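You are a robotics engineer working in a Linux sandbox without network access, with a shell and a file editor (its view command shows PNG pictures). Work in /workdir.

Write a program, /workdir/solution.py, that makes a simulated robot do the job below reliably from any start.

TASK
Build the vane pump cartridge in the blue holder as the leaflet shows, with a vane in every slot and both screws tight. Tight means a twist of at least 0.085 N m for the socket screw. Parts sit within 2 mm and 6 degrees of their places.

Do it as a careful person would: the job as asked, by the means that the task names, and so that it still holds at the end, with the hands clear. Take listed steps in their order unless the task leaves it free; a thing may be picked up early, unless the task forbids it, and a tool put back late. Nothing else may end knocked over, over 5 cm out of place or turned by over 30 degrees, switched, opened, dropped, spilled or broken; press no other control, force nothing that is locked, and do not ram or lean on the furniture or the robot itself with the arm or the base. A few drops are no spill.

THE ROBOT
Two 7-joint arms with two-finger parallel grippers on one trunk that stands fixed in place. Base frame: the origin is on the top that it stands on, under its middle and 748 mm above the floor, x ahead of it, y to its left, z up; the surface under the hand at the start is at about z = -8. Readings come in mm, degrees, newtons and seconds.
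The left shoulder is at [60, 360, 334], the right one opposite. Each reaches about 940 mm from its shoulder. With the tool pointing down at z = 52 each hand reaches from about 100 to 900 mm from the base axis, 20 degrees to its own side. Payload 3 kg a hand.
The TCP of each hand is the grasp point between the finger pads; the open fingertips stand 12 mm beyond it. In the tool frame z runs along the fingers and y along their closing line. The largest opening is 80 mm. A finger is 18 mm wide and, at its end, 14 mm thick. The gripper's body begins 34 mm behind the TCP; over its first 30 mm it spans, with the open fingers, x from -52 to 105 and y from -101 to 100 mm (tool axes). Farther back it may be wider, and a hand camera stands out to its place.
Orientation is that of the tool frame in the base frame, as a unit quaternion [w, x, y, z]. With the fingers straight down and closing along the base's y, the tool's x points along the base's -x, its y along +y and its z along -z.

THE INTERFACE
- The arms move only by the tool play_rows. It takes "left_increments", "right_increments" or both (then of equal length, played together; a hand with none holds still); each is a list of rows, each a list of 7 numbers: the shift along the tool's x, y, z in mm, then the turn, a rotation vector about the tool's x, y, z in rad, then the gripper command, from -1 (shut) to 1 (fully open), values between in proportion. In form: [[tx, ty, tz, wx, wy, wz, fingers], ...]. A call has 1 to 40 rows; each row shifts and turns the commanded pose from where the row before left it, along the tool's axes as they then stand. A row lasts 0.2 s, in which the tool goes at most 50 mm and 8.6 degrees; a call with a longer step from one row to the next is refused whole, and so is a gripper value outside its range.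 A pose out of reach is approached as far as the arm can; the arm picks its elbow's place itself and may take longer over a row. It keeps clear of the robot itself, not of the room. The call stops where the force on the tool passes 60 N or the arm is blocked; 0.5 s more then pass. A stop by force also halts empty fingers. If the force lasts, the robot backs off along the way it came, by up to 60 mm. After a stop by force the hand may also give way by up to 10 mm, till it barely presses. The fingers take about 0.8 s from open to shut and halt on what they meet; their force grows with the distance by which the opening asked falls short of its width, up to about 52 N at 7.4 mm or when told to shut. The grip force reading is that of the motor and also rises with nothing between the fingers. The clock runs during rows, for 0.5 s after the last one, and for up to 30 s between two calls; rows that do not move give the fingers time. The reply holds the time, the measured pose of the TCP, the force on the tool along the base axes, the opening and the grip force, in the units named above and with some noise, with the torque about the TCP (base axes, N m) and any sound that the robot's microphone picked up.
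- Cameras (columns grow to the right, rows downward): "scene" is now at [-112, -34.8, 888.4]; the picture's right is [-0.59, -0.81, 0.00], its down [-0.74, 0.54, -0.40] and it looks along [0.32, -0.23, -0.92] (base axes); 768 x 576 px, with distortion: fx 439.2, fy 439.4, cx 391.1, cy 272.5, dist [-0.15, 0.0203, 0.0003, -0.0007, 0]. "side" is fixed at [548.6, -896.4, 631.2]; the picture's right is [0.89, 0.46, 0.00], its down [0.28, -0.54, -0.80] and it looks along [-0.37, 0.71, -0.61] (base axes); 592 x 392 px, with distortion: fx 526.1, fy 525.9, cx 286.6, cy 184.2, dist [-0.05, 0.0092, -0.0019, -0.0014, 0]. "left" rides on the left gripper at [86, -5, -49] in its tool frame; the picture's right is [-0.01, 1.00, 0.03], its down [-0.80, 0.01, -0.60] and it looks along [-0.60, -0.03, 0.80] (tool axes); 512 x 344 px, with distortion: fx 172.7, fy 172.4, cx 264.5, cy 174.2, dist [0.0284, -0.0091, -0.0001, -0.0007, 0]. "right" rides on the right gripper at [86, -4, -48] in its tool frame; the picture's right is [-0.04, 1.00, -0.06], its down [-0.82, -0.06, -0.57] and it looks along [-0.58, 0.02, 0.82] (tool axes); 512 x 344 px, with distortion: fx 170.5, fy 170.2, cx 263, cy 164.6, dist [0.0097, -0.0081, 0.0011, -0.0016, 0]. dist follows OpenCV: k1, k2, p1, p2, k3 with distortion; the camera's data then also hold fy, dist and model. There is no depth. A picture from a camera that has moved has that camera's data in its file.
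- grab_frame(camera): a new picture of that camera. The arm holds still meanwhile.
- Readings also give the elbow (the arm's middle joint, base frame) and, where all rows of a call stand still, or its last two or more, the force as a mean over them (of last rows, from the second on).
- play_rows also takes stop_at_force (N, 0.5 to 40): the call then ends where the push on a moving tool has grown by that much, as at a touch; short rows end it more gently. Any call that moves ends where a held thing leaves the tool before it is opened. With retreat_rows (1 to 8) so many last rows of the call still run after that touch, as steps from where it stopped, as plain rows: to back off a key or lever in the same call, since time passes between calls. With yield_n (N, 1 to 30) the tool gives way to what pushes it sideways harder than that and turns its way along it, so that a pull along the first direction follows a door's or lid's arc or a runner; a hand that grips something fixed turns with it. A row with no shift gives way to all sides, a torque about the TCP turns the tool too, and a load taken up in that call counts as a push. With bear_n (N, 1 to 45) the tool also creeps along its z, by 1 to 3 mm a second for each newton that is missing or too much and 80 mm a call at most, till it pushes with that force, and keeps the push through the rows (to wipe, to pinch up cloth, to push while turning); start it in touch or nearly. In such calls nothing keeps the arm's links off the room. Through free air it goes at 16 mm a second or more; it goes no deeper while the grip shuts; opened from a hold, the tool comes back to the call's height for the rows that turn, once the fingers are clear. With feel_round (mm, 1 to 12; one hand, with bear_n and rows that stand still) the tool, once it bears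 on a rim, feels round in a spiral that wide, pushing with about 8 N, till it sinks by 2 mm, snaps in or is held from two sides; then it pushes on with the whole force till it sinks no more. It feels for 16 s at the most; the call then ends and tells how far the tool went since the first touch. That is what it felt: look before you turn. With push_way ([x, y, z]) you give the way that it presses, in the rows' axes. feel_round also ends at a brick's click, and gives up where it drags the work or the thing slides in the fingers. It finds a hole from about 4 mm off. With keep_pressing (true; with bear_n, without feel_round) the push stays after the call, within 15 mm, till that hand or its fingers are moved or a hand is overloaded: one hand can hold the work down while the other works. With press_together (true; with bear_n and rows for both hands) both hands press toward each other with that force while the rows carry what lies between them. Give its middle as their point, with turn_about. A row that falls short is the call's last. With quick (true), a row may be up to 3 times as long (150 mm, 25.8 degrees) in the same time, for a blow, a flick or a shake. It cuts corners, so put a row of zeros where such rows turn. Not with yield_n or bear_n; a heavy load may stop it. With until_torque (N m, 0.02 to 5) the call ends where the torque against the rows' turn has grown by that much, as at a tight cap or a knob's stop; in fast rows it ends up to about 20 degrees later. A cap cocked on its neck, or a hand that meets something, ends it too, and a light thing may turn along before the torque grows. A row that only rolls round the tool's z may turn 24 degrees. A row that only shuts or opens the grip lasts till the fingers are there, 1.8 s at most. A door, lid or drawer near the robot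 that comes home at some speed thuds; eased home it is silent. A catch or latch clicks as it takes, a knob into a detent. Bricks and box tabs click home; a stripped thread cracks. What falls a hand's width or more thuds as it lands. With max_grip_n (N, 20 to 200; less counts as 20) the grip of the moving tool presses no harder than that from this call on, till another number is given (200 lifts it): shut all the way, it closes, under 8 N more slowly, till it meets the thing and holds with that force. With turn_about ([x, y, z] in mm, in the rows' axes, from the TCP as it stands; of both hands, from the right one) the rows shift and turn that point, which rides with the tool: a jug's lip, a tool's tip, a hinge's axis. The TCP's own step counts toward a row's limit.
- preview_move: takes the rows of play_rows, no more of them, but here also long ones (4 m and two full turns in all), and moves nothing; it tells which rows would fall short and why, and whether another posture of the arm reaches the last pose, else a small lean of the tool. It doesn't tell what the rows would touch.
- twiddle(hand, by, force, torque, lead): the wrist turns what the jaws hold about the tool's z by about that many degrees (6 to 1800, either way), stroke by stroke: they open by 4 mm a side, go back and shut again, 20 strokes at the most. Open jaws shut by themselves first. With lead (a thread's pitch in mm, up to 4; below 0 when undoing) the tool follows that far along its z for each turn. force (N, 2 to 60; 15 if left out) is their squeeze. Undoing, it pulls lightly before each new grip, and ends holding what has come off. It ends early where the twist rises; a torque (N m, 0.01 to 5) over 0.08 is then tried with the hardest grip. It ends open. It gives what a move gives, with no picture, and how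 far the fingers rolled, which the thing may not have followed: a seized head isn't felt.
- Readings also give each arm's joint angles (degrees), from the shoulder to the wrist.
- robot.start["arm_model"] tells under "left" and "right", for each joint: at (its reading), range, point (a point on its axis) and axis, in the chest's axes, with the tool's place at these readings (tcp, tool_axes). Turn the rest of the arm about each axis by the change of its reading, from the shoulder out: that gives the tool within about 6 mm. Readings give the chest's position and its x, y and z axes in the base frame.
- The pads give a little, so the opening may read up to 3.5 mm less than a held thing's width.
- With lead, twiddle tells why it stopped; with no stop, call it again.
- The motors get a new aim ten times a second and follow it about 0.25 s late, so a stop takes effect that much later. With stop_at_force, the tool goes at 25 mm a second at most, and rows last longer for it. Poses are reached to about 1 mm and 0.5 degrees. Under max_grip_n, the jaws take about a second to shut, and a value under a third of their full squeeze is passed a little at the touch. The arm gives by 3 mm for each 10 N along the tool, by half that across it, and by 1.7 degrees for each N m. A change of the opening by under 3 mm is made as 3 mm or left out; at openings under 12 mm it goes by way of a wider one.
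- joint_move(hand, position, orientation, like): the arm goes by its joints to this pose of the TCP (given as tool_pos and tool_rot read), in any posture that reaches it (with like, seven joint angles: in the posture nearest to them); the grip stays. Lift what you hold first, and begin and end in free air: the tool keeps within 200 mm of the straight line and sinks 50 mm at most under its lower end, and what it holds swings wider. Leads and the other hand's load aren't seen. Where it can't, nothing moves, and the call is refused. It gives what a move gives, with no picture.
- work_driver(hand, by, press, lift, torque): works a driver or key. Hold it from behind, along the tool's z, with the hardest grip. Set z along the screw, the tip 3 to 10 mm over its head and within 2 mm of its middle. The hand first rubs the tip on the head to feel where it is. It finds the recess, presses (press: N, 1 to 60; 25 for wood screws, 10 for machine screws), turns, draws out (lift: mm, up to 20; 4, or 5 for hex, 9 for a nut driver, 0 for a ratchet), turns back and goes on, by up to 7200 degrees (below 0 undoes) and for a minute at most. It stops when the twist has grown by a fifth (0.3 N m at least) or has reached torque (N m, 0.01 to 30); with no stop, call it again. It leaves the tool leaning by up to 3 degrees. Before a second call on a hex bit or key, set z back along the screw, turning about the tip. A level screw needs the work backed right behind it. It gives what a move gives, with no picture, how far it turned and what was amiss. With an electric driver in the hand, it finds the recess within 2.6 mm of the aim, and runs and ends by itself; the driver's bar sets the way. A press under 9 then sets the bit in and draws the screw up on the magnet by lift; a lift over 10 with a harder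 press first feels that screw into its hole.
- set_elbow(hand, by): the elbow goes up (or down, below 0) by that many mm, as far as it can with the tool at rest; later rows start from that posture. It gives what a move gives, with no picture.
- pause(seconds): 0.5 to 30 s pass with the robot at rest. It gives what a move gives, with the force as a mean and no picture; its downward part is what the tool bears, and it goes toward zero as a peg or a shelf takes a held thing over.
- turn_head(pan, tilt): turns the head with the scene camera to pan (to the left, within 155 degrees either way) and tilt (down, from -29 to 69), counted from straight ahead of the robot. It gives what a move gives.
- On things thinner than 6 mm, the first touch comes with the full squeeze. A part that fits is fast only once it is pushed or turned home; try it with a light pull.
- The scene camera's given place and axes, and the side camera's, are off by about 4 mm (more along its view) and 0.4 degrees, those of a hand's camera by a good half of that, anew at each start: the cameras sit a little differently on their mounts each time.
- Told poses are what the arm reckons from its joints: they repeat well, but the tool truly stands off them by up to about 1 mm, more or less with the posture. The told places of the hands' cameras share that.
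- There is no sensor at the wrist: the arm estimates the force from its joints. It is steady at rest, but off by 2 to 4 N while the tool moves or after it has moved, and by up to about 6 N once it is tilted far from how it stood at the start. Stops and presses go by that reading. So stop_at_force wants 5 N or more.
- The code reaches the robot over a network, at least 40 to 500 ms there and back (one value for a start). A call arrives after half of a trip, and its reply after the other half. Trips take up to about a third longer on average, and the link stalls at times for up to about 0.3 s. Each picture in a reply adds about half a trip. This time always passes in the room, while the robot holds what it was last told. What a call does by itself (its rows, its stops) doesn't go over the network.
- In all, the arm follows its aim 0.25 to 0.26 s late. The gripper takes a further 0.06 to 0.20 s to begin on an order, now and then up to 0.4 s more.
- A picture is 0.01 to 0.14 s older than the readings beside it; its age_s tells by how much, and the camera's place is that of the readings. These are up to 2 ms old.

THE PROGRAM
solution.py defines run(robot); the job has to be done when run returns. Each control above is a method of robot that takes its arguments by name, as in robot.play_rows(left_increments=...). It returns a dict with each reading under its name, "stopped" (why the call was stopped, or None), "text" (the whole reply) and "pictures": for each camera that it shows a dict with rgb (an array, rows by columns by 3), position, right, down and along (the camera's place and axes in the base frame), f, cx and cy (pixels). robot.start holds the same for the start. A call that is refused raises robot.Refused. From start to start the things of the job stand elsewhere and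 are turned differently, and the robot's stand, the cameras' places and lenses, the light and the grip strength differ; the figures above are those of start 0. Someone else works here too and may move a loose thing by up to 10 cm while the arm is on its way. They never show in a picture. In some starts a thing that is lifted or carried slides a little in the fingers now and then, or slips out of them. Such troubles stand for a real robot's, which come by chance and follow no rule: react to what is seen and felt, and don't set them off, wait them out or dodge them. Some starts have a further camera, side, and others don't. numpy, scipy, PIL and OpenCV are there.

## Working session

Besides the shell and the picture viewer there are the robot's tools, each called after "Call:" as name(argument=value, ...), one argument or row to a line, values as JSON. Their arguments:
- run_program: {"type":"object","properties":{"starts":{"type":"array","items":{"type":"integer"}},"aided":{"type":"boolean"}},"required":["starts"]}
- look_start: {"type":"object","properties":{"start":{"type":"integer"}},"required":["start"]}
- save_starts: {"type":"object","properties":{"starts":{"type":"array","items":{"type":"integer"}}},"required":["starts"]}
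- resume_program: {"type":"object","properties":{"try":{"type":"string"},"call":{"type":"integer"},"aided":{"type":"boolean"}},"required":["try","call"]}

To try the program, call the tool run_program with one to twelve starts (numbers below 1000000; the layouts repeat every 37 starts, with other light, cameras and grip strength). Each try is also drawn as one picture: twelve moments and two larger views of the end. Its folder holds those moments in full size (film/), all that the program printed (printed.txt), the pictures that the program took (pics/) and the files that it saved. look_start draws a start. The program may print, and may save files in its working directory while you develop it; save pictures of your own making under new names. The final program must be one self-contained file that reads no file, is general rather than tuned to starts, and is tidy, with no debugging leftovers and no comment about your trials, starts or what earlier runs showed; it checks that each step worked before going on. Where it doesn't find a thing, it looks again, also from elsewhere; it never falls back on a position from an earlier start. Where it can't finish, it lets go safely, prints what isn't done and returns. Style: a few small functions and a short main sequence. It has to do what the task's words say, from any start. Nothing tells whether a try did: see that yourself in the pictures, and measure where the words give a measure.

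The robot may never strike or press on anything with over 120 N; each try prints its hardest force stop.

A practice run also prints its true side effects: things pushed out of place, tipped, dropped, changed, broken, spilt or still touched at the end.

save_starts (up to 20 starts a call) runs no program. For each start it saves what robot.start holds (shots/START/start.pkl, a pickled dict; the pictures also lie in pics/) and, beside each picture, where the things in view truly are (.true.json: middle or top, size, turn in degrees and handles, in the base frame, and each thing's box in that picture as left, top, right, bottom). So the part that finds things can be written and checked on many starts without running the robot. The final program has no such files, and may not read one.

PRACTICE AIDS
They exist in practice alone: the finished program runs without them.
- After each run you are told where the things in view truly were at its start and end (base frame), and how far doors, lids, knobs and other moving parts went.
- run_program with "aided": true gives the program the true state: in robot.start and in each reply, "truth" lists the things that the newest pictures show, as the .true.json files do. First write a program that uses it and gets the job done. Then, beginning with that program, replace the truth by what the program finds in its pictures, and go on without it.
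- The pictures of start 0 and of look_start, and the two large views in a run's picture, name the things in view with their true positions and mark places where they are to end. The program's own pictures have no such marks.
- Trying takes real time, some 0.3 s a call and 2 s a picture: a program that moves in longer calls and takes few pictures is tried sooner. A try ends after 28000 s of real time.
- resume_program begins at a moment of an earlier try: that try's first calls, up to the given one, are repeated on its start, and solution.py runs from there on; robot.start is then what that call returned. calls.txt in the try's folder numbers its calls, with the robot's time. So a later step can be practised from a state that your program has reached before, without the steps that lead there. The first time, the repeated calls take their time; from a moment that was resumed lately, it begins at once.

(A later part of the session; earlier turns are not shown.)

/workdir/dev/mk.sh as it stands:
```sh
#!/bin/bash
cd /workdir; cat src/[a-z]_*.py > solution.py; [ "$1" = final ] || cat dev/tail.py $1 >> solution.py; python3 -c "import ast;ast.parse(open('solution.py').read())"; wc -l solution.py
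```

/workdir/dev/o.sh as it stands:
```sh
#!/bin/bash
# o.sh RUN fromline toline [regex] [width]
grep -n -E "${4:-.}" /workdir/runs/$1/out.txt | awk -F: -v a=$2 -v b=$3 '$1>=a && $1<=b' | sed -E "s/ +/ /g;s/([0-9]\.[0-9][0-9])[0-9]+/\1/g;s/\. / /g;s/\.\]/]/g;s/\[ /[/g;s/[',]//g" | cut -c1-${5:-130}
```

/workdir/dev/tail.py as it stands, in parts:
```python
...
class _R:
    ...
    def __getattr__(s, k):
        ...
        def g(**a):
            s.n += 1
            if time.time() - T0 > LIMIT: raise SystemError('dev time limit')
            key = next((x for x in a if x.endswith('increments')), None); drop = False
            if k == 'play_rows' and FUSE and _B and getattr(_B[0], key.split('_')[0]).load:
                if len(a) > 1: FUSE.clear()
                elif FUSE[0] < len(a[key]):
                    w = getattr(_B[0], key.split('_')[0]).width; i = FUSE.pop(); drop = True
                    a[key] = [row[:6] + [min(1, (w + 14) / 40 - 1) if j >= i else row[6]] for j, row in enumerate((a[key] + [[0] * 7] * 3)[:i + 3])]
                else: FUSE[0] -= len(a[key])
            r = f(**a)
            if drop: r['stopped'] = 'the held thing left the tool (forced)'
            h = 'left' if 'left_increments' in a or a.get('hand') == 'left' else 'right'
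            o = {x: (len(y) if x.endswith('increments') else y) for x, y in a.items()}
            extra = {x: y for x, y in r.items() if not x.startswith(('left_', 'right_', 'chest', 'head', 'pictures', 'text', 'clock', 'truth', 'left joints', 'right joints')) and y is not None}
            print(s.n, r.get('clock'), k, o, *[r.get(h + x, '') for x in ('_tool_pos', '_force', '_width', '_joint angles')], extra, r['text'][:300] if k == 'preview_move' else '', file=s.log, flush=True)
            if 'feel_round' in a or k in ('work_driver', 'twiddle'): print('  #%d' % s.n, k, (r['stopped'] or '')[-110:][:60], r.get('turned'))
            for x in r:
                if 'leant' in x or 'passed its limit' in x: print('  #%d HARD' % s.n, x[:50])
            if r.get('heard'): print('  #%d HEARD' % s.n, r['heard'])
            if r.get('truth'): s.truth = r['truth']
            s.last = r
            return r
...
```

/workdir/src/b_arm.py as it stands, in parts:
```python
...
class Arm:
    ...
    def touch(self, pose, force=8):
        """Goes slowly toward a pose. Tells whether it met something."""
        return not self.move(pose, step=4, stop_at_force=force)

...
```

```bash
cd /workdir && dev/o.sh 044_start12 1 99 'trouble|FALLEN|HARD|GIVEUP|EXC|taken|meet|TRUE|HEARD|trust' 150; grep -n -i -E "60 N|passe" runs/044_start12/log.txt | cut -c1-420; dev/o.sh 044_start12 197 232 . 210
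```

```text
3: trust 1.89
4:FALLEN lying dowel 121 [469 -213 0 -70] sq err [0 -0 0] 90
10: trust 1.77
11:FALLEN lying dowel 153 [269 2 0 36] sq err [1 -0 0] 90
14: meet [430 -70 177 -90 -45 0] [430 -99 192 0 0 45]
15: taken 3.8 [0.6 0.1 -43.5 -0 -0.1 -0 ]
24: TRUE 196 [-0.9 0.6] -0.1 2
27:trouble: the rotor is not where it was
41: trust 2.37
42:FALLEN rotor 281 [220 -49 0 -0] sq err [-0 0 -0] 0
50: TRUE 309 [0.1 -1 ] -0.1 0
55:trouble: the cam ring slipped out of the fingers
58: trust 1.9
59:FALLEN cam ring 352 [294 52 0 1] sq err [0 0 -0] 0
63:trouble: the cam ring slipped out of the fingers
66: trust 1.9
67:FALLEN cam ring 382 [293 52 0 -2] sq err [-0 0 -0] 0
76: TRUE 405 [-0.9 0.1] -0.1 0
80:trouble: the vane slipped out of the fingers
83: trust 1.43
84:FALLEN flat vane 440 [319 -197 12 -12] sq err [0 -1 1] 90
90: trust 2.4
91:FALLEN flat vane 470 [296 25 0 -0] sq err [0 -1 0] 90
94: meet [430 -70 177 -90 -45 0] [430 -96 187 -0 0 45]
95: #478 HEARD thud
96:trouble: the flat vane slipped out of the fingers
99: trust 2.35
54:157 225.0 play_rows {'left_increments': 5, 'stop_at_force': 10} [278.1, 8.5, 7.6] [0.6, 0.4, -0.1] 17.2 [41.6, 25.2, 9.8, 148.3, -32.7, 8.0, -61.4] {'stopped': 'stopped in row 4 (left hand): the force on the tool passed its limit at 60 N (the readings are from after the stop); the commanded pose is now the measured one', 'stops so far': '1, the hardest at 60 N', 'stopped in row 4 (left hand)': 'the force on the to
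55:158 226.4 play_rows {'left_increments': 3} [278.2, 8.5, 8.0] [0.8, -0.1, 1.1] 3.2 [41.6, 25.2, 9.9, 148.3, -32.6, 8.0, -61.4] {'stops so far': '1, the hardest at 60 N'} 
56:159 227.5 play_rows {'left_increments': 3} [276.8, 8.1, 35.2] [0.4, 0.4, -2.2] 3.2 [36.5, 20.1, 15.9, 150.3, -28.6, 11.7, -64.8] {'stops so far': '1, the hardest at 60 N'} 
57:160 None preview_move {'left_increments': 16}     {'every row is in reach': ''} every row is in reach
58:161 231.3 play_rows {'left_increments': 16} [431.6, -68.9, 176.1] [2.0, 0.2, -0.8] 3.2 [15.9, 14.6, 32.2, 132.4, 87.2, 22.3, -124.6] {'stops so far': '1, the hardest at 60 N'} 
60:163 235.9 play_rows {'right_increments': 20} [428.9, -163.4, 254.6] [0.8, 0.9, -0.3] 55.1 [16.4, -17.2, -0.8, 154.7, 62.9, 49.5, -30.4] {'stops so far': '1, the hardest at 60 N'} 
61:164 237.8 play_rows {'right_increments': 7} [432.6, -119.1, 212.3] [0.9, -0.4, 0.1] 17.2 [20.7, -7.8, 2.5, 151.7, 73.3, 43.6, -36.8] {'stops so far': '1, the hardest at 60 N'} 
62:165 240.0 play_rows {'right_increments': 8, 'stop_at_force': 10} [432.5, -98.3, 192.0] [-0.2, -1.0, -0.3] 17.2 [22.4, -3.3, 4.2, 149.9, 78.4, 41.0, -39.9] {'stops so far': '1, the hardest at 60 N'} 
63:166 240.7 play_rows {'right_increments': 1} [432.4, -98.4, 191.2] [-0.3, -0.3, -0.7] 17.2 [22.4, -3.1, 4.2, 149.9, 78.6, 40.9, -40.1] {'stops so far': '1, the hardest at 60 N'} 
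64:167 242.3 play_rows {'right_increments': 3} [431.4, -98.2, 191.2] [-0.3, -0.8, -0.9] 3.8 [22.5, -3.3, 4.2, 150.1, 78.7, 40.9, -40.2] {'stops so far': '1, the hardest at 60 N'} 
65:168 243.6 play_rows {'left_increments': 3} [431.4, -68.9, 176.0] [2.3, 0.3, -1.0] 14.3 [16.0, 14.6, 32.2, 132.4, 87.1, 22.2, -124.5] {'stops so far': '1, the hardest at 60 N'} 
66:169 245.2 play_rows {'left_increments': 5} [430.9, -34.0, 211.7] [2.6, -0.8, -0.2] 14.3 [13.2, 5.0, 30.8, 138.1, 82.7, 28.6, -119.4] {'stops so far': '1, the hardest at 60 N'} 
67:170 246.9 play_rows {'right_increments': 6} [432.7, -140.4, 233.5] [-0.2, 1.2, -0.7] 3.8 [18.5, -12.2, 0.9, 153.0, 68.0, 46.7, -33.6] {'stops so far': '1, the hardest at 60 N'} 
69:172 251.7 play_rows {'left_increments': 21} [251.0, 91.1, 399.8] [0.5, 0.8, -0.6] 14.3 [-4.1, -60.9, 41.3, 143.9, 35.2, 89.6, 18.7] {'stops so far': '1, the hardest at 60 N'} 
70:173 253.3 set_elbow {'hand': 'left', 'by': 200} [251.1, 90.9, 400.4] [0.6, 0.7, -1.0] 14.3 [33.4, -44.2, 16.7, 146.3, 12.0, 76.8, 42.7] {'left hand out of reach, approached as far as the arm can': 'row 1', 'stops so far': '1, the hardest at 60 N'} 
71:174 256.4 play_rows {'left_increments': 12} [329.4, 330.9, 619.1] [0.6, -0.1, -1.7] 14.3 [28.1, -43.9, -10.6, 113.3, -7.6, 110.0, 17.7] {'stops so far': '1, the hardest at 60 N'} 
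73:176 259.6 play_rows {'right_increments': 13} [327.2, -136.3, 112.7] [0.5, 0.2, 1.0] 3.8 [8.8, -5.4, 33.6, 165.5, 9.7, 19.1, 12.5] {'stops so far': '1, the hardest at 60 N'} 
76:179 260.9 play_rows {'right_increments': 3} [284.4, -154.7, 112.5] [1.1, 1.0, 1.2] 3.8 [16.2, -12.4, 32.8, 172.6, 20.2, 19.3, 7.6] {'stops so far': '1, the hardest at 60 N'} 
77:180 263.9 play_rows {'right_increments': 12, 'stop_at_force': 8} [284.2, -153.0, 67.6] [0.3, 0.7, 1.5] 3.8 [7.3, 2.3, 32.3, 171.8, -9.5, 6.3, 27.5] {'stops so far': '1, the hardest at 60 N'} 
78:181 264.6 play_rows {'right_increments': 1} [284.1, -153.2, 67.5] [0.2, 0.6, 1.6] 3.8 [7.3, 2.3, 32.4, 171.8, -9.4, 6.3, 27.5] {'stops so far': '1, the hardest at 60 N'} 
79:182 265.4 play_rows {'right_increments': 1} [283.7, -154.5, 67.3] [0.0, 1.0, 1.6] 3.8 [7.2, 2.3, 32.4, 171.9, -9.3, 6.2, 27.2] {'stops so far': '1, the hardest at 60 N'} 
80:183 266.1 play_rows {'right_increments': 1} [284.9, -154.3, 67.5] [-0.5, 0.8, 0.9] 3.8 [7.1, 2.4, 32.2, 171.7, -9.6, 6.3, 27.3] {'stops so far': '1, the hardest at 60 N'} 
81:184 266.9 play_rows {'right_increments': 1} [284.8, -154.3, 67.5] [-0.6, 0.7, 0.9] 3.8 [7.1, 2.4, 32.2, 171.8, -9.6, 6.3, 27.3] {'stops so far': '1, the hardest at 60 N'} 
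82:185 267.6 play_rows {'right_increments': 1} [283.8, -153.3, 67.4] [0.2, 0.7, 1.2] 3.8 [7.3, 2.4, 32.2, 171.8, -9.6, 6.2, 27.6] {'stops so far': '1, the hardest at 60 N'} 
83:186 268.3 play_rows {'right_increments': 1} [283.7, -154.5, 67.2] [0.1, 0.8, 1.1] 3.8 [7.2, 2.3, 32.3, 171.9, -9.5, 6.2, 27.4] {'stops so far': '1, the hardest at 60 N'} 
84:187 269.3 play_rows {'right_increments': 2, 'stop_at_force': 8} [284.5, -153.3, 61.0] [-1.7, -0.3, 3.8] 3.8 [10.4, 4.6, 26.1, 170.9, -19.6, 5.3, 34.5] {'stops so far': '1, the hardest at 60 N'} 
85:188 271.0 play_rows {'right_increments': 6, 'bear_n': 15} [284.6, -153.7, 52.8] [-2.2, 0.3, 8.7] 3.8 [16.2, 7.1, 17.8, 169.8, -28.7, 4.0, 41.0] {'stops so far': '1, the hardest at 60 N'} 
86:189 272.8 play_rows {'right_increments': 6, 'bear_n': 30} [284.4, -153.4, 51.6] [-4.4, -3.0, 32.3] 3.8 [18.8, 7.5, 14.8, 169.5, -31.6, 3.4, 43.5] {'stops so far': '1, the hardest at 60 N'} 
87:190 274.5 play_rows {'right_increments': 6, 'bear_n': 45} [284.4, -153.4, 51.6] [-7.7, -2.2, 45.7] 3.8 [19.1, 7.6, 14.2, 169.5, -32.4, 3.3, 43.9] {'stops so far': '1, the hardest at 60 N'} 
88:191 276.3 play_rows {'right_increments': 3} [284.4, -152.9, 51.5] [0.1, -0.4, 1.6] 14.8 [19.3, 7.6, 14.1, 169.5, -32.2, 3.2, 43.8] {'stops so far': '1, the hardest at 60 N'} 
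89:192 277.7 play_rows {'right_increments': 4} [285.6, -154.1, 104.4] [0.3, -0.2, 0.4] 14.8 [13.9, -9.9, 34.5, 172.2, 18.8, 17.3, 8.7] {'stops so far': '1, the hardest at 60 N'} 
90:193 279.2 play_rows {'right_increments': 3} [285.6, -154.0, 104.3] [0.3, -0.3, 0.4] 0.0 [13.8, -9.8, 34.5, 172.1, 18.6, 17.3, 8.9] {'stops so far': '1, the hardest at 60 N'} 
91:194 280.0 play_rows {'right_increments': 1} [285.2, -154.1, 83.2] [0.8, 0.2, 1.3] 0.0 [8.3, -3.2, 37.1, 172.0, 9.1, 11.3, 15.2] {'stops so far': '1, the hardest at 60 N'} 
92:195 282.0 play_rows {'right_increments': 7, 'stop_at_force': 8} [286.2, -153.6, 65.5] [1.0, 0.9, 4.1] 0.0 [5.3, 3.2, 32.4, 170.9, -15.7, 7.0, 32.1] {'stopped': "stopped in row 7 (right hand): the force on the tool changed by as much as was asked; the commanded pose now lies on the row's line, as far along as the tool got", 'stops so far': '1, the hardest at 60 N', 'stopped in row 7 (right hand)': "the force on the
93:196 283.0 play_rows {'right_increments': 2} [285.0, -154.6, 104.6] [-0.2, 1.0, 0.9] 0.0 [10.7, -10.3, 38.5, 172.2, 21.7, 17.5, 6.7] {'stops so far': '1, the hardest at 60 N'} 
95:198 286.9 play_rows {'right_increments': 16} [379.0, -300.1, 399.5] [0.1, 0.9, 1.4] 0.0 [-0.5, -43.8, 8.7, 147.4, 6.4, 76.1, 4.2] {'stops so far': '1, the hardest at 60 N'} 
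96:199 288.6 play_rows {'right_increments': 6} [329.4, -329.2, 620.3] [0.6, 0.6, 0.8] 0.0 [-1.3, -42.8, 3.9, 113.3, 2.6, 109.1, 2.2] {'stops so far': '1, the hardest at 60 N'} 
97:200 291.3 play_rows {'left_increments': 11} [249.9, 89.3, 400.1] [0.6, 0.5, -1.4] 14.3 [32.6, -44.2, 17.7, 146.1, 12.4, 77.1, 42.6] {'stops so far': '1, the hardest at 60 N'} 
99:202 299.5 play_rows {'left_increments': 37} [199.6, -265.3, 50.9] [-0.3, -0.6, 0.3] 49.3 [59.9, 41.5, 18.2, 104.8, -19.9, 36.8, -47.3] {'stops so far': '1, the hardest at 60 N'} 
101:204 301.0 play_rows {'left_increments': 4} [200.6, -265.7, 87.4] [0.6, 0.4, -1.3] 49.3 [58.4, 37.4, 20.0, 105.9, -18.5, 39.9, -48.6] {'stops so far': '1, the hardest at 60 N'} 
103:206 307.8 play_rows {'left_increments': 29} [249.0, 89.7, 401.2] [1.2, 0.2, -0.6] 49.3 [26.5, -46.0, 22.3, 146.0, 16.1, 78.2, 39.0] {'stops so far': '1, the hardest at 60 N'} 
104:207 309.2 set_elbow {'hand': 'left', 'by': 200} [248.9, 89.3, 401.1] [0.6, 0.3, -0.8] 49.3 [49.6, -42.2, 4.4, 146.5, 2.9, 75.6, 52.1] {'left hand out of reach, approached as far as the arm can': 'row 1', 'stops so far': '1, the hardest at 60 N'} 
105:208 312.9 play_rows {'left_increments': 12} [329.7, 328.2, 620.8] [-0.5, 1.6, -0.3] 49.3 [44.9, -46.3, -17.5, 112.3, -13.6, 112.3, 27.7] {'stops so far': '1, the hardest at 60 N'} 
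106:209 313.9 turn_head {'pan': 0, 'tilt': 69} [329.5, -328.9, 619.9] [0.4, 0.3, 1.5] 0.0 [-1.3, -42.7, 4.0, 113.3, 2.6, 109.2, 2.3] {'stops so far': '1, the hardest at 60 N'} 
108:211 322.4 play_rows {'left_increments': 11} [249.3, 91.6, 399.5] [-0.3, -1.0, -0.4] 49.3 [50.1, -42.5, 3.7, 147.0, 2.7, 75.4, 52.1] {'stops so far': '1, the hardest at 60 N'} 
110:213 329.8 play_rows {'left_increments': 34} [124.7, -220.5, 47.7] [0.9, 0.8, -0.2] 49.3 [68.5, 33.1, 11.2, 127.4, -22.8, 5.2, 6.9] {'stops so far': '1, the hardest at 60 N'} 
113:216 331.6 play_rows {'left_increments': 4} [125.9, -224.1, 50.6] [1.4, -0.1, -1.5] 49.3 [69.4, 33.0, 10.4, 127.1, -22.4, 4.9, 8.3] {'stops so far': '1, the hardest at 60 N'} 
128:231 335.1 play_rows {'left_increments': 8} [135.8, -228.8, 49.3] [0.3, 1.1, -1.9] 49.3 [39.8, 42.5, 37.5, 121.1, -30.0, 19.2, -40.3] {'stops so far': '1, the hardest at 60 N'} 
129:232 336.6 set_elbow {'hand': 'left', 'by': 200} [135.8, -228.9, 49.4] [0.9, -0.4, -0.8] 49.3 [60.6, 34.9, 20.3, 122.4, 8.5, 16.4, -67.7] {'left hand out of reach, approached as far as the arm can': 'row 1', 'stops so far': '1, the hardest at 60 N'} 
144:247 339.6 play_rows {'left_increments': 6} [125.2, -239.3, 48.2] [1.9, 0.5, -0.6] 49.3 [55.3, 38.0, 27.9, 125.3, 17.5, 2.6, -63.0] {'stops so far': '1, the hardest at 60 N'} 
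145:248 340.7 set_elbow {'hand': 'left', 'by': 200} [125.0, -239.3, 47.5] [1.8, 0.2, -0.6] 49.3 [62.2, 36.5, 23.4, 123.4, 36.5, 4.6, -77.9] {'left hand out of reach, approached as far as the arm can': 'row 1', 'stops so far': '1, the hardest at 60 N'} 
148:251 342.1 play_rows {'left_increments': 3} [136.2, -218.8, 48.0] [1.0, 0.8, -0.8] 49.3 [56.5, 35.7, 27.8, 127.2, 37.9, 1.9, -81.3] {'stops so far': '1, the hardest at 60 N'} 
149:252 343.2 set_elbow {'hand': 'left', 'by': 200} [135.9, -219.2, 48.3] [1.6, 0.1, -0.8] 49.3 [70.1, 33.3, 15.8, 123.8, 60.6, 7.8, -97.9] {'left hand out of reach, approached as far as the arm can': 'row 1', 'stops so far': '1, the hardest at 60 N'} 
151:254 344.4 play_rows {'left_increments': 3} [133.6, -225.1, 35.0] [2.4, 0.6, -0.4] 49.3 [69.9, 36.0, 16.5, 121.9, 60.7, 6.6, -98.4] {'stops so far': '1, the hardest at 60 N'} 
152:255 346.2 play_rows {'left_increments': 6, 'stop_at_force': 10} [128.7, -231.9, 16.4] [1.5, 1.1, -0.3] 49.3 [70.7, 39.4, 16.3, 119.3, 59.9, 5.8, -97.8] {'stops so far': '1, the hardest at 60 N'} 
153:256 347.7 play_rows {'left_increments': 3} [128.9, -231.8, 16.4] [1.5, 1.0, -0.3] 36.0 [70.7, 39.4, 16.3, 119.3, 59.9, 5.8, -97.8] {'stops so far': '1, the hardest at 60 N'} 
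154:257 349.1 play_rows {'left_increments': 4} [136.9, -219.3, 51.9] [1.5, -0.2, -1.7] 36.0 [69.7, 32.8, 16.0, 124.2, 58.9, 7.9, -96.7] {'stops so far': '1, the hardest at 60 N'} 
156:259 352.1 play_rows {'left_increments': 12} [220.1, -43.2, 40.8] [1.2, 0.2, -0.8] 36.0 [66.4, 22.4, 7.1, 138.3, 131.5, 6.2, -148.2] {'stops so far': '1, the hardest at 60 N'} 
157:260 354.5 play_rows {'left_increments': 7, 'stop_at_force': 8} [219.8, -43.0, 16.3] [1.7, 0.2, 0.3] 36.0 [70.0, 26.5, 2.8, 136.5, 136.1, 9.0, -152.8] {'stopped': "stopped in row 7 (left hand): the force on the tool changed by as much as was asked; the commanded pose now lies on the row's line, as far along as the tool got", 'stops so far': '1, the hardest at 60 N', 'stopped in row 7 (left hand)': "the force on th
158:261 355.9 play_rows {'left_increments': 3} [219.8, -43.0, 16.3] [1.5, 0.3, -0.1] 47.1 [70.0, 26.5, 2.7, 136.5, 136.2, 9.0, -152.9] {'stops so far': '1, the hardest at 60 N'} 
159:262 356.8 play_rows {'left_increments': 2} [220.0, -25.7, 52.6] [1.8, -0.5, -0.9] 47.1 [66.2, 18.7, 6.8, 142.3, 129.8, 6.8, -146.6] {'stops so far': '1, the hardest at 60 N'} 
161:264 362.2 play_rows {'left_increments': 24} [248.8, 89.4, 400.0] [0.9, 0.3, -1.3] 47.1 [11.6, -51.9, 32.9, 145.4, 25.4, 82.0, 29.7] {'stops so far': '1, the hardest at 60 N'} 
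162:265 363.6 set_elbow {'hand': 'left', 'by': 200} [248.7, 89.2, 400.2] [0.7, 0.1, -0.8] 47.1 [36.6, -43.8, 14.8, 146.5, 10.3, 76.3, 44.9] {'left hand out of reach, approached as far as the arm can': 'row 1', 'stops so far': '1, the hardest at 60 N'} 
163:266 366.6 play_rows {'left_increments': 12} [330.0, 329.9, 620.0] [0.6, 0.5, -0.2] 47.1 [32.0, -44.1, -12.3, 112.8, -9.0, 110.6, 20.0] {'stops so far': '1, the hardest at 60 N'} 
164:267 367.7 turn_head {'pan': 0, 'tilt': 69} [329.5, -329.0, 619.9] [0.2, 0.6, 1.7] 0.0 [-1.3, -42.7, 3.9, 113.3, 2.5, 109.2, 2.3] {'stops so far': '1, the hardest at 60 N'} 
166:269 371.9 play_rows {'left_increments': 11} [250.4, 89.3, 400.3] [0.3, 0.1, -1.1] 47.1 [36.4, -43.3, 14.6, 146.1, 10.3, 76.6, 44.7] {'stops so far': '1, the hardest at 60 N'} 
168:271 375.9 play_rows {'left_increments': 17} [254.1, -62.5, 79.9] [0.3, 0.3, -1.0] 80.0 [44.9, 16.4, 18.2, 143.5, -14.8, 21.3, 46.2] {'stops so far': '1, the hardest at 60 N'} 
171:274 379.6 play_rows {'left_increments': 15} [223.4, -52.6, 140.2] [1.2, -0.1, -0.7] 80.0 [36.0, 3.8, 31.8, 148.2, -4.1, 28.8, -48.6] {'stops so far': '1, the hardest at 60 N'} 
174:277 383.2 play_rows {'left_increments': 15} [200.1, -32.3, 80.2] [0.4, -0.1, -1.1] 80.0 [36.9, 12.2, 29.5, 152.2, -20.1, 18.2, -125.2] {'stops so far': '1, the hardest at 60 N'} 
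177:280 385.1 play_rows {'left_increments': 5} [160.9, -75.2, 79.7] [1.9, 0.5, -1.8] 80.0 [37.3, 17.3, 35.1, 146.0, -27.0, 22.2, -143.6] {'stops so far': '1, the hardest at 60 N'} 
180:283 390.1 play_rows {'left_increments': 18} [196.6, -88.7, 51.6] [0.0, -0.3, -0.2] 49.0 [62.2, 20.9, 9.0, 142.1, -10.7, 17.2, -39.0] {'stops so far': '1, the hardest at 60 N'} 
183:286 391.4 play_rows {'left_increments': 3} [219.6, -48.9, 50.7] [0.4, 1.1, -0.6] 49.0 [56.8, 18.3, 9.7, 147.4, -10.1, 15.1, -44.6] {'stops so far': '1, the hardest at 60 N'} 
< truncated lines 100-598 >
...] 3.8 [-41.8, -57.0, 37.8, 144.8, 30.8, 86.6, -21.3] {'stops so far': '1, the hardest at 60 N'} 
1040:1143 1755.7 set_elbow {'hand': 'right', 'by': 200} [380.9, -300.6, 399.9] [0.4, 0.5, -0.1] 3.8 [-10.1, -44.6, 16.2, 146.7, 11.6, 77.3, -1.3] {'right hand out of reach, approached as far as the arm can': 'row 1', 'stops so far': '1, the hardest at 60 N'} 
1041:1144 1757.4 play_rows {'right_increments': 6} [329.2, -330.5, 620.3] [-0.4, 0.5, 1.4] 3.8 [-10.7, -43.5, 8.2, 113.3, 6.1, 109.5, -2.5] {'stops so far': '1, the hardest at 60 N'} 
1042:1145 1758.5 turn_head {'pan': 0, 'tilt': 69} [329.1, -330.2, 619.8] [0.1, 0.7, 1.7] 3.8 [-10.7, -43.3, 8.2, 113.2, 6.1, 109.7, -2.6] {'stops so far': '1, the hardest at 60 N'} 
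1044:1147 1763.0 play_rows {'right_increments': 7} [379.8, -299.3, 399.6] [1.4, -0.2, 1.4] 3.6 [-8.7, -44.6, 15.4, 146.9, 11.0, 77.0, -0.5] {'stops so far': '1, the hardest at 60 N'} 
1046:1149 1769.8 play_rows {'right_increments': 31} [343.7, 0.5, 31.6] [0.8, -0.2, 0.9] 3.6 [34.5, 24.2, 13.5, 142.3, -21.0, 15.4, -67.7] {'stops so far': '1, the hardest at 60 N'} 
1047:1150 1772.1 play_rows {'right_increments': 7, 'stop_at_force': 8} [344.6, 2.5, 7.6] [0.5, -0.5, 2.2] 3.6 [36.7, 28.4, 10.8, 140.5, -23.5, 12.9, -66.1] {'stopped': "stopped in row 7 (right hand): the force on the tool changed by as much as was asked; the commanded pose now lies on the row's line, as far along as the tool got", 'stops so far': '1, the hardest at 60 N', 'stopped in row 7 (right hand)': "the force o
1048:1151 1773.4 play_rows {'right_increments': 3} [343.6, 1.7, 7.7] [0.4, 0.6, 2.3] 14.7 [36.8, 28.3, 10.7, 140.7, -23.5, 12.8, -66.0] {'stops so far': '1, the hardest at 60 N'} 
1049:1152 1774.5 play_rows {'right_increments': 3} [343.6, 1.1, 47.0] [0.5, 0.2, 0.6] 14.7 [32.4, 21.6, 15.9, 143.0, -19.9, 17.3, -69.0] {'stops so far': '1, the hardest at 60 N'} 
1051:1154 1781.1 play_rows {'right_increments': 30} [379.5, -299.8, 399.9] [0.8, 0.5, 0.6] 14.7 [-10.2, -45.3, 16.4, 147.1, 11.9, 76.9, -0.8] {'stops so far': '1, the hardest at 60 N'} 
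1052:1155 1782.9 play_rows {'right_increments': 6} [330.4, -330.2, 620.1] [0.9, 0.6, 0.8] 14.7 [-11.8, -43.4, 8.7, 113.2, 6.4, 109.5, -3.5] {'stops so far': '1, the hardest at 60 N'} 
1053:1156 1783.9 turn_head {'pan': 0, 'tilt': 69} [330.5, -330.1, 620.0] [0.7, 0.8, 1.0] 14.7 [-11.8, -43.0, 8.8, 112.9, 6.3, 110.0, -3.5] {'stops so far': '1, the hardest at 60 N'} 
1055:1158 1788.8 play_rows {'left_increments': 11} [250.4, 91.2, 399.6] [0.8, 0.9, -0.4] 29.0 [40.6, -43.1, 11.3, 146.7, 7.8, 76.0, 46.8] {'stops so far': '1, the hardest at 60 N'} 
1057:1160 1793.2 play_rows {'left_increments': 19} [374.8, -90.3, 80.1] [1.5, 0.2, 0.4] 80.0 [41.6, 25.4, 12.6, 126.8, -11.0, 28.9, 63.0] {'stops so far': '1, the hardest at 60 N'} 
1060:1163 1794.9 play_rows {'left_increments': 5} [390.8, -34.7, 80.4] [0.3, -0.4, -1.1] 80.0 [30.5, 22.0, 17.8, 133.8, -15.2, 25.8, 30.7] {'stops so far': '1, the hardest at 60 N'} 
1063:1166 1798.6 play_rows {'left_increments': 15} [363.2, -24.6, 140.1] [1.5, -0.4, -0.8] 80.0 [15.3, 11.4, 35.2, 139.4, -12.4, 31.8, -59.5] {'stops so far': '1, the hardest at 60 N'} 
1066:1169 1802.3 play_rows {'left_increments': 15} [337.8, -4.4, 80.2] [1.7, 0.3, -0.1] 80.0 [9.4, 19.8, 38.4, 143.4, -30.6, 24.1, -135.1] {'stops so far': '1, the hardest at 60 N'} 
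1069:1172 1813.5 play_rows {'left_increments': 39} [251.4, 89.7, 400.3] [1.2, 0.1, -0.5] 80.0 [-24.6, -78.7, 46.9, 141.1, 48.1, 105.5, 3.8] {'stops so far': '1, the hardest at 60 N'} 
1070:1173 1815.5 set_elbow {'hand': 'left', 'by': 200} [251.9, 89.9, 400.2] [1.9, 0.6, -0.5] 80.0 [36.5, -43.3, 14.4, 146.2, 10.1, 76.3, 44.5] {'left hand out of reach, approached as far as the arm can': 'row 1', 'stops so far': '1, the hardest at 60 N'} 
1071:1174 1818.6 play_rows {'left_increments': 12} [329.7, 330.4, 620.2] [1.6, -0.4, -0.5] 80.0 [30.8, -43.9, -11.8, 112.8, -8.6, 110.5, 19.4] {'stops so far': '1, the hardest at 60 N'} 
1072:1175 1820.6 play_rows {'right_increments': 7} [378.4, -299.7, 400.2] [1.0, 0.5, 1.4] 14.7 [-9.7, -44.7, 16.0, 146.6, 11.5, 77.9, -0.6] {'stops so far': '1, the hardest at 60 N'} 
1074:1177 1827.2 play_rows {'right_increments': 30} [352.8, -8.4, 43.7] [1.2, 0.2, 0.7] 17.7 [32.0, 21.9, 14.6, 143.3, -20.1, 16.4, -70.5] {'stops so far': '1, the hardest at 60 N'} 
1075:1178 1828.3 play_rows {'right_increments': 3} [353.6, -9.1, 30.2] [1.0, 0.1, 1.9] 17.7 [33.0, 24.2, 13.1, 142.8, -21.6, 14.1, -69.6] {'stops so far': '1, the hardest at 60 N'} 
1076:1179 1830.5 play_rows {'right_increments': 8, 'stop_at_force': 10} [353.3, -8.8, 7.5] [0.6, 0.6, 2.5] 17.7 [35.6, 28.1, 10.1, 141.2, -23.9, 12.1, -67.4] {'stopped': "stopped in row 8 (right hand): the force on the tool changed by as much as was asked; the commanded pose now lies on the row's line, as far along as the tool got", 'stops so far': '1, the hardest at 60 N', 'stopped in row 8 (right hand)': "the force
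1077:1180 1831.8 play_rows {'right_increments': 3} [353.3, -8.8, 7.9] [0.8, 0.7, 3.2] 4.2 [35.5, 28.0, 10.2, 141.2, -23.9, 12.1, -67.5] {'stops so far': '1, the hardest at 60 N'} 
1078:1181 1833.2 play_rows {'right_increments': 4} [353.1, -8.3, 47.8] [0.4, -0.3, 0.1] 3.9 [30.4, 21.4, 16.3, 143.3, -19.4, 17.4, -71.2] {'stops so far': '1, the hardest at 60 N'} 
1080:1183 1836.3 play_rows {'right_increments': 13} [429.8, -70.8, 172.4] [0.6, 0.0, -0.7] 3.9 [13.0, 1.0, 19.4, 147.7, 82.5, 34.7, -130.4] {'stops so far': '1, the hardest at 60 N'} 
1082:1185 1841.7 play_rows {'left_increments': 24} [429.5, 19.6, 255.4] [2.9, 0.2, 1.0] 80.0 [52.3, -7.0, -14.6, 144.8, 71.3, 34.0, -21.9] {'stops so far': '1, the hardest at 60 N'} 
1083:1186 1843.5 play_rows {'left_increments': 6} [429.6, -21.3, 213.7] [3.2, -0.5, -0.3] 28.7 [54.6, 2.7, -11.9, 139.6, 81.4, 30.9, -27.9] {'stops so far': '1, the hardest at 60 N'} 
1084:1187 1844.2 play_rows {'left_increments': 1} [429.7, -22.4, 213.8] [2.7, -0.6, -0.2] 28.7 [54.7, 2.8, -11.8, 139.4, 81.4, 30.8, -27.9] {'stops so far': '1, the hardest at 60 N'} 
1085:1188 1846.4 play_rows {'left_increments': 8, 'stop_at_force': 10} [430.5, -43.1, 191.3] [2.8, -0.4, 1.2] 28.7 [55.1, 7.9, -10.5, 136.2, 87.2, 30.5, -32.0] {'stops so far': '1, the hardest at 60 N'} 
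1086:1189 1847.1 play_rows {'left_increments': 1} [430.5, -43.0, 191.4] [2.7, -0.4, 1.2] 28.7 [55.1, 7.9, -10.5, 136.3, 87.2, 30.5, -32.0] {'stops so far': '1, the hardest at 60 N'} 
1087:1190 1847.8 play_rows {'left_increments': 1} [429.3, -42.9, 192.4] [2.5, -0.5, 0.6] 28.7 [55.2, 7.7, -10.4, 136.4, 87.1, 30.4, -31.9] {'stops so far': '1, the hardest at 60 N'} 
1088:1191 1849.2 play_rows {'left_increments': 3} [429.3, -42.9, 192.3] [2.4, -0.6, 0.5] 15.5 [55.2, 7.7, -10.4, 136.4, 87.1, 30.4, -31.8] {'stops so far': '1, the hardest at 60 N'} 
1089:1192 1850.5 play_rows {'right_increments': 3} [430.8, -70.7, 172.4] [0.2, -0.3, -0.4] 15.0 [12.9, 1.2, 19.4, 147.6, 82.3, 34.7, -130.2] {'stops so far': '1, the hardest at 60 N'} 
1090:1193 1852.1 play_rows {'right_increments': 5} [429.9, -104.8, 209.1] [1.5, 1.1, -0.2] 15.0 [10.3, -7.6, 16.6, 151.3, 74.7, 40.7, -124.7] {'stops so far': '1, the hardest at 60 N'} 
1091:1194 1853.8 play_rows {'left_increments': 6} [429.0, -2.3, 235.6] [3.4, -0.7, 0.0] 15.5 [52.8, -2.3, -12.2, 142.3, 76.7, 32.1, -24.9] {'stops so far': '1, the hardest at 60 N'} 
1093:1196 1858.6 play_rows {'right_increments': 21} [380.3, -300.0, 400.7] [0.8, -0.1, 1.3] 15.0 [-28.5, -50.5, 29.7, 145.9, 22.7, 81.3, -12.1] {'stops so far': '1, the hardest at 60 N'} 
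1094:1197 1859.8 set_elbow {'hand': 'right', 'by': 200} [380.5, -300.1, 400.5] [0.4, -0.4, 0.7] 15.0 [-9.7, -44.8, 16.0, 146.8, 11.4, 77.1, -0.7] {'right hand out of reach, approached as far as the arm can': 'row 1', 'stops so far': '1, the hardest at 60 N'} 
1095:1198 1861.6 play_rows {'right_increments': 6} [330.3, -330.1, 620.7] [0.8, 0.6, 0.3] 15.0 [-10.1, -43.2, 8.0, 113.0, 5.8, 109.5, -2.3] {'stops so far': '1, the hardest at 60 N'} 
1097:1200 1865.4 play_rows {'left_increments': 16} [327.5, -165.3, 166.6] [0.9, 0.0, 0.5] 15.5 [68.7, 19.6, -5.8, 118.6, 3.0, 41.7, -9.6] {'stops so far': '1, the hardest at 60 N'} 
1100:1203 1869.5 play_rows {'left_increments': 17} [515.5, -56.8, 119.1] [2.1, -0.1, -0.2] 15.3 [65.8, 31.2, -24.3, 111.7, 18.6, 41.1, 53.7] {'stops so far': '1, the hardest at 60 N'} 
1103:1206 1871.1 play_rows {'left_increments': 4} [472.7, -75.9, 118.3] [1.5, 0.5, -1.2] 15.3 [69.7, 28.6, -23.6, 116.0, 18.1, 38.7, 58.3] {'stops so far': '1, the hardest at 60 N'} 
1104:1207 1872.6 play_rows {'left_increments': 5, 'stop_at_force': 8} [473.9, -74.5, 101.7] [0.0, -0.4, -0.2] 15.3 [68.8, 30.5, -22.6, 115.8, 19.2, 37.0, 57.4] {'stops so far': '1, the hardest at 60 N'} 
1105:1208 1873.3 play_rows {'left_increments': 1} [473.8, -74.6, 101.9] [0.1, -0.4, -0.2] 15.3 [68.8, 30.5, -22.6, 115.8, 19.2, 37.1, 57.4] {'stops so far': '1, the hardest at 60 N'} 
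1106:1209 1874.1 play_rows {'left_increments': 1} [472.7, -76.0, 102.9] [1.1, -0.2, -1.2] 15.3 [69.0, 30.4, -22.6, 115.8, 19.1, 37.1, 57.6] {'stops so far': '1, the hardest at 60 N'} 
1107:1210 1874.8 play_rows {'left_increments': 1} [474.0, -74.7, 101.6] [1.2, -1.0, -1.5] 15.3 [68.8, 30.5, -22.6, 115.8, 19.2, 37.1, 57.4] {'stops so far': '1, the hardest at 60 N'} 
1108:1211 1875.6 play_rows {'left_increments': 1} [472.8, -74.7, 102.8] [1.3, -0.8, -0.6] 15.3 [68.9, 30.3, -22.6, 116.0, 19.1, 37.0, 57.6] {'stops so far': '1, the hardest at 60 N'} 
1109:1212 1876.3 play_rows {'left_increments': 1} [473.5, -75.0, 101.7] [1.2, -0.1, 0.4] 15.3 [68.8, 30.5, -22.5, 115.8, 19.2, 37.0, 57.5] {'stops so far': '1, the hardest at 60 N'} 
1110:1213 1877.5 play_rows {'left_increments': 7, 'stop_at_force': 8} [473.9, -75.5, 100.5] [1.8, 0.4, 0.0] 15.3 [68.6, 30.7, -22.4, 115.7, 19.2, 37.0, 57.5] {'stopped': "stopped in row 3 (left hand): the force on the tool changed by as much as was asked; the commanded pose now lies on the row's line, as far along as the tool got", 'stops so far': '1, the hardest at 60 N', 'stopped in row 3 (left hand)': "the force o
1111:1214 1883.3 play_rows {'left_increments': 6, 'bear_n': 10, 'feel_round': 3} [473.1, -78.0, 78.5] [1.8, 0.4, 0.3] 15.3 [67.6, 33.6, -20.9, 114.5, 19.8, 35.8, 57.5] {'stopped': 'stopped in row 6 (left hand): it sank and bears again, or is held from two sides; the commanded pose is now the measured one', 'the left tool went since the first touch': [-1.1, -2.1, -22.0], 'stops so far': '1, the hardest at 60 N', 'stop
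1112:1215 1884.6 play_rows {'left_increments': 3} [473.1, -78.0, 78.5] [1.8, 0.2, -0.1] 26.4 [67.6, 33.6, -20.9, 114.5, 19.8, 35.8, 57.5] {'stops so far': '1, the hardest at 60 N'} 
1113:1216 1885.5 play_rows {'left_increments': 2} [473.0, -75.2, 118.4] [1.4, -0.2, -1.3] 26.4 [68.7, 28.4, -22.6, 116.0, 17.5, 38.7, 58.6] {'stops so far': '1, the hardest at 60 N'} 
1114:1217 1886.9 play_rows {'left_increments': 3} [473.1, -75.3, 118.3] [1.5, -0.5, -1.1] 0.0 [68.7, 28.4, -22.6, 116.0, 17.5, 38.7, 58.6] {'stops so far': '1, the hardest at 60 N'} 
1115:1218 1887.6 play_rows {'left_increments': 1} [473.0, -75.4, 113.6] [1.4, 0.2, 0.7] 0.0 [68.4, 29.0, -22.3, 115.9, 17.8, 38.3, 58.4] {'stops so far': '1, the hardest at 60 N'} 
1116:1219 1889.6 play_rows {'left_increments': 6, 'stop_at_force': 8} [474.1, -75.7, 96.8] [1.9, 0.8, 0.0] 0.0 [67.5, 31.0, -21.2, 115.5, 18.7, 36.7, 57.7] {'stopped': "stopped in row 6 (left hand): the force on the tool changed by as much as was asked; the commanded pose now lies on the row's line, as far along as the tool got", 'stops so far': '1, the hardest at 60 N', 'stopped in row 6 (left hand)': "the force on 
1117:1220 1890.4 play_rows {'left_increments': 1} [471.5, -74.2, 118.0] [2.5, -0.3, 0.0] 0.0 [68.4, 28.1, -22.2, 116.4, 17.2, 38.5, 58.8] {'stops so far': '1, the hardest at 60 N'} 
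1119:1222 1895.0 play_rows {'left_increments': 20} [250.4, 89.5, 399.6] [1.8, 0.2, -0.4] 0.0 [76.2, -43.9, -16.9, 146.2, -12.0, 76.9, 66.8] {'stops so far': '1, the hardest at 60 N'} 
1120:1223 1898.7 play_rows {'left_increments': 12} [329.7, 328.8, 620.8] [1.6, -0.9, -0.1] 0.0 [72.4, -54.8, -26.0, 110.8, -24.3, 118.9, 44.6] {'stops so far': '1, the hardest at 60 N'} 
197:plan key 0.9 (right False [0.0 0.0 0.0 0.0])
198:#910 locate pin block 0.59 0.73 moved [-0.2 0.7 0 0.2]
199: held 15.5 [0.2 -0.3 0.1 0.1]
200: #918 HEARD thud thud thud
201:trouble: the key slipped out of the fingers
202: leads (465 -214 0.59) (491 -290 0.66) (455 -308 0.27) (-72 -40 0.28) (533 -176 0.12)
203:#927#931#935#938 spot (0.69 lying key 465 -263 2 47 3 0) (0.51 lying key 467 -261 19 46 14 0) (0.49 lying key 511 -214 -2 -133 -4 0)
204:#945#948#951#954 spot (0.62 lying key 467 -264 1 48 0 0) (0.44 lying key 467 -265 6 48 7 0) (0.37 lying key 511 -284 10 -34 1 0)
205:#957#960#963#966 spot (0.58 lying key 467 -264 2 48 2 0) (0.41 lying key 458 -277 24 47 7 0) (0.38 lying key 467 -271 12 48 7 0)
206: spot
207:#969#972#975#978 spot (0.42 lying key 466 -263 0 47 -3 0) (0.35 lying key 460 -261 10 46 5 0) (0.33 lying key 513 -214 8 -133 12 0)
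208:#981#984#987#990 spot (0.56 lying key 470 -260 29 48 46 0) (0.47 lying key 465 -263 11 48 19 0) (0.44 lying key 511 -214 -1 -132 -4 0)
209:#993#996#999#1002 spot (0.28 lying key 376 -128 13 -39 -1 0) (0.21 lying key 336 -160 58 42 -1 0) (0.21 lying key 431 61 0 -42 -3 0)
210:#1005#1008#1011#1014 spot (0.27 lying key 275 -93 5 51 0 0) (0.22 lying key 250 -123 10 -131 -10 0) (0.2 lying key 275 -93 3 51 0 0)
211:#1023#1027#1030#1033 spot (0.25 lying key 248 -131 -3 -129 1 0)
212:#1036#1040#1044#1048 spot
213:#1057#1060#1063#1066 spot (0.57 lying key 467 -263 1 48 0 0) (0.48 lying key 511 -215 -2 -132 -5 0) (0.46 lying key 459 -279 21 49 -1 0)
214: trust 0.95
215:FALLEN lying key 1066 [468 -260 8 46] [14 0] err [5 3 11] 135
216:plan lying key 1.6 (right False [8.0 0.0 1.0 1.0])
217: held 5.6 [0.3 0.1 -0.1 -0.2]
218: leads (371 -2 0.64) (301 2 0.52) (343 48 0.36) (455 -308 0.43) (467 -274 0.22)
219:#1089#1092#1095#1098 spot (0.55 lying key 349 -2 -1 136 -5 0) (0.3 lying key 336 -17 -1 136 -4 0)
220:#1101#1104#1107#1110 spot (0.56 lying key 302 43 -2 -44 -4 0) (0.52 lying key 351 -3 8 136 12 0)
221:#1113#1116#1119#1122 spot (0.78 lying key 351 -2 5 137 7 0) (0.54 lying key 302 44 -1 -44 -4 0)
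222: trust 1.37
223:FALLEN lying key 1122 [350 -1 0 137] sq err [-8 5 23] 135
224:plan lying key 1.3 (right False [2.0 0.0 0.0 0.0])
225: held 3.8 [-0.4 -0 0.1 0.1]
226: meet [430 -70 173 90 -42 0] [430 -42 192 -0 -0 -44]
227:trouble: the fingers closed to 0.0 mm on the lying key
228:survey {vane : (0.68 466 -296 -34) pin b: (0.79 504 -142 114)}
229: leads (365 -20 0.61) (305 -6 0.57) (347 40 0.46) (455 -308 0.41) (-73 -40 0.28)
230:#1161#1164#1167#1170 spot (1.31 lying key 354 -10 0 135 -3 0) (0.56 lying key 307 37 2 -45 1 0)
231: trust 2.11
232:FALLEN lying key 1170 [354 -10 0 135] sq err [-0 -1 -3] 85
```

```bash
cd /workdir
sed -i 's/return not self.move(pose, step=4, stop_at_force=force)/return not self.move(pose, step=3, stop_at_force=force)/' src/b_arm.py
sed -i "s/'truth', 'left joints'/'truth', 'stops so far', 'stopped in', 'left joints'/" dev/tail.py
dev/mk.sh; timeout 300 python3 dev/sim.py 16 2>&1 | tail -3 | cut -c1-200; dev/mk.sh
```

```text
1691 solution.py
plan screw 5.2 ('right', False, [0.0, 0.0, 75.0, 0.0])
plan key 0.5 ('right', False, [0.0, 0.0, 0.0, 0.0])
16 9s LLLRRLLLLLLLLLLLRRR max (8.0, 'vane') roomy [31.  5.  0. 50.] 10
1691 solution.py
```

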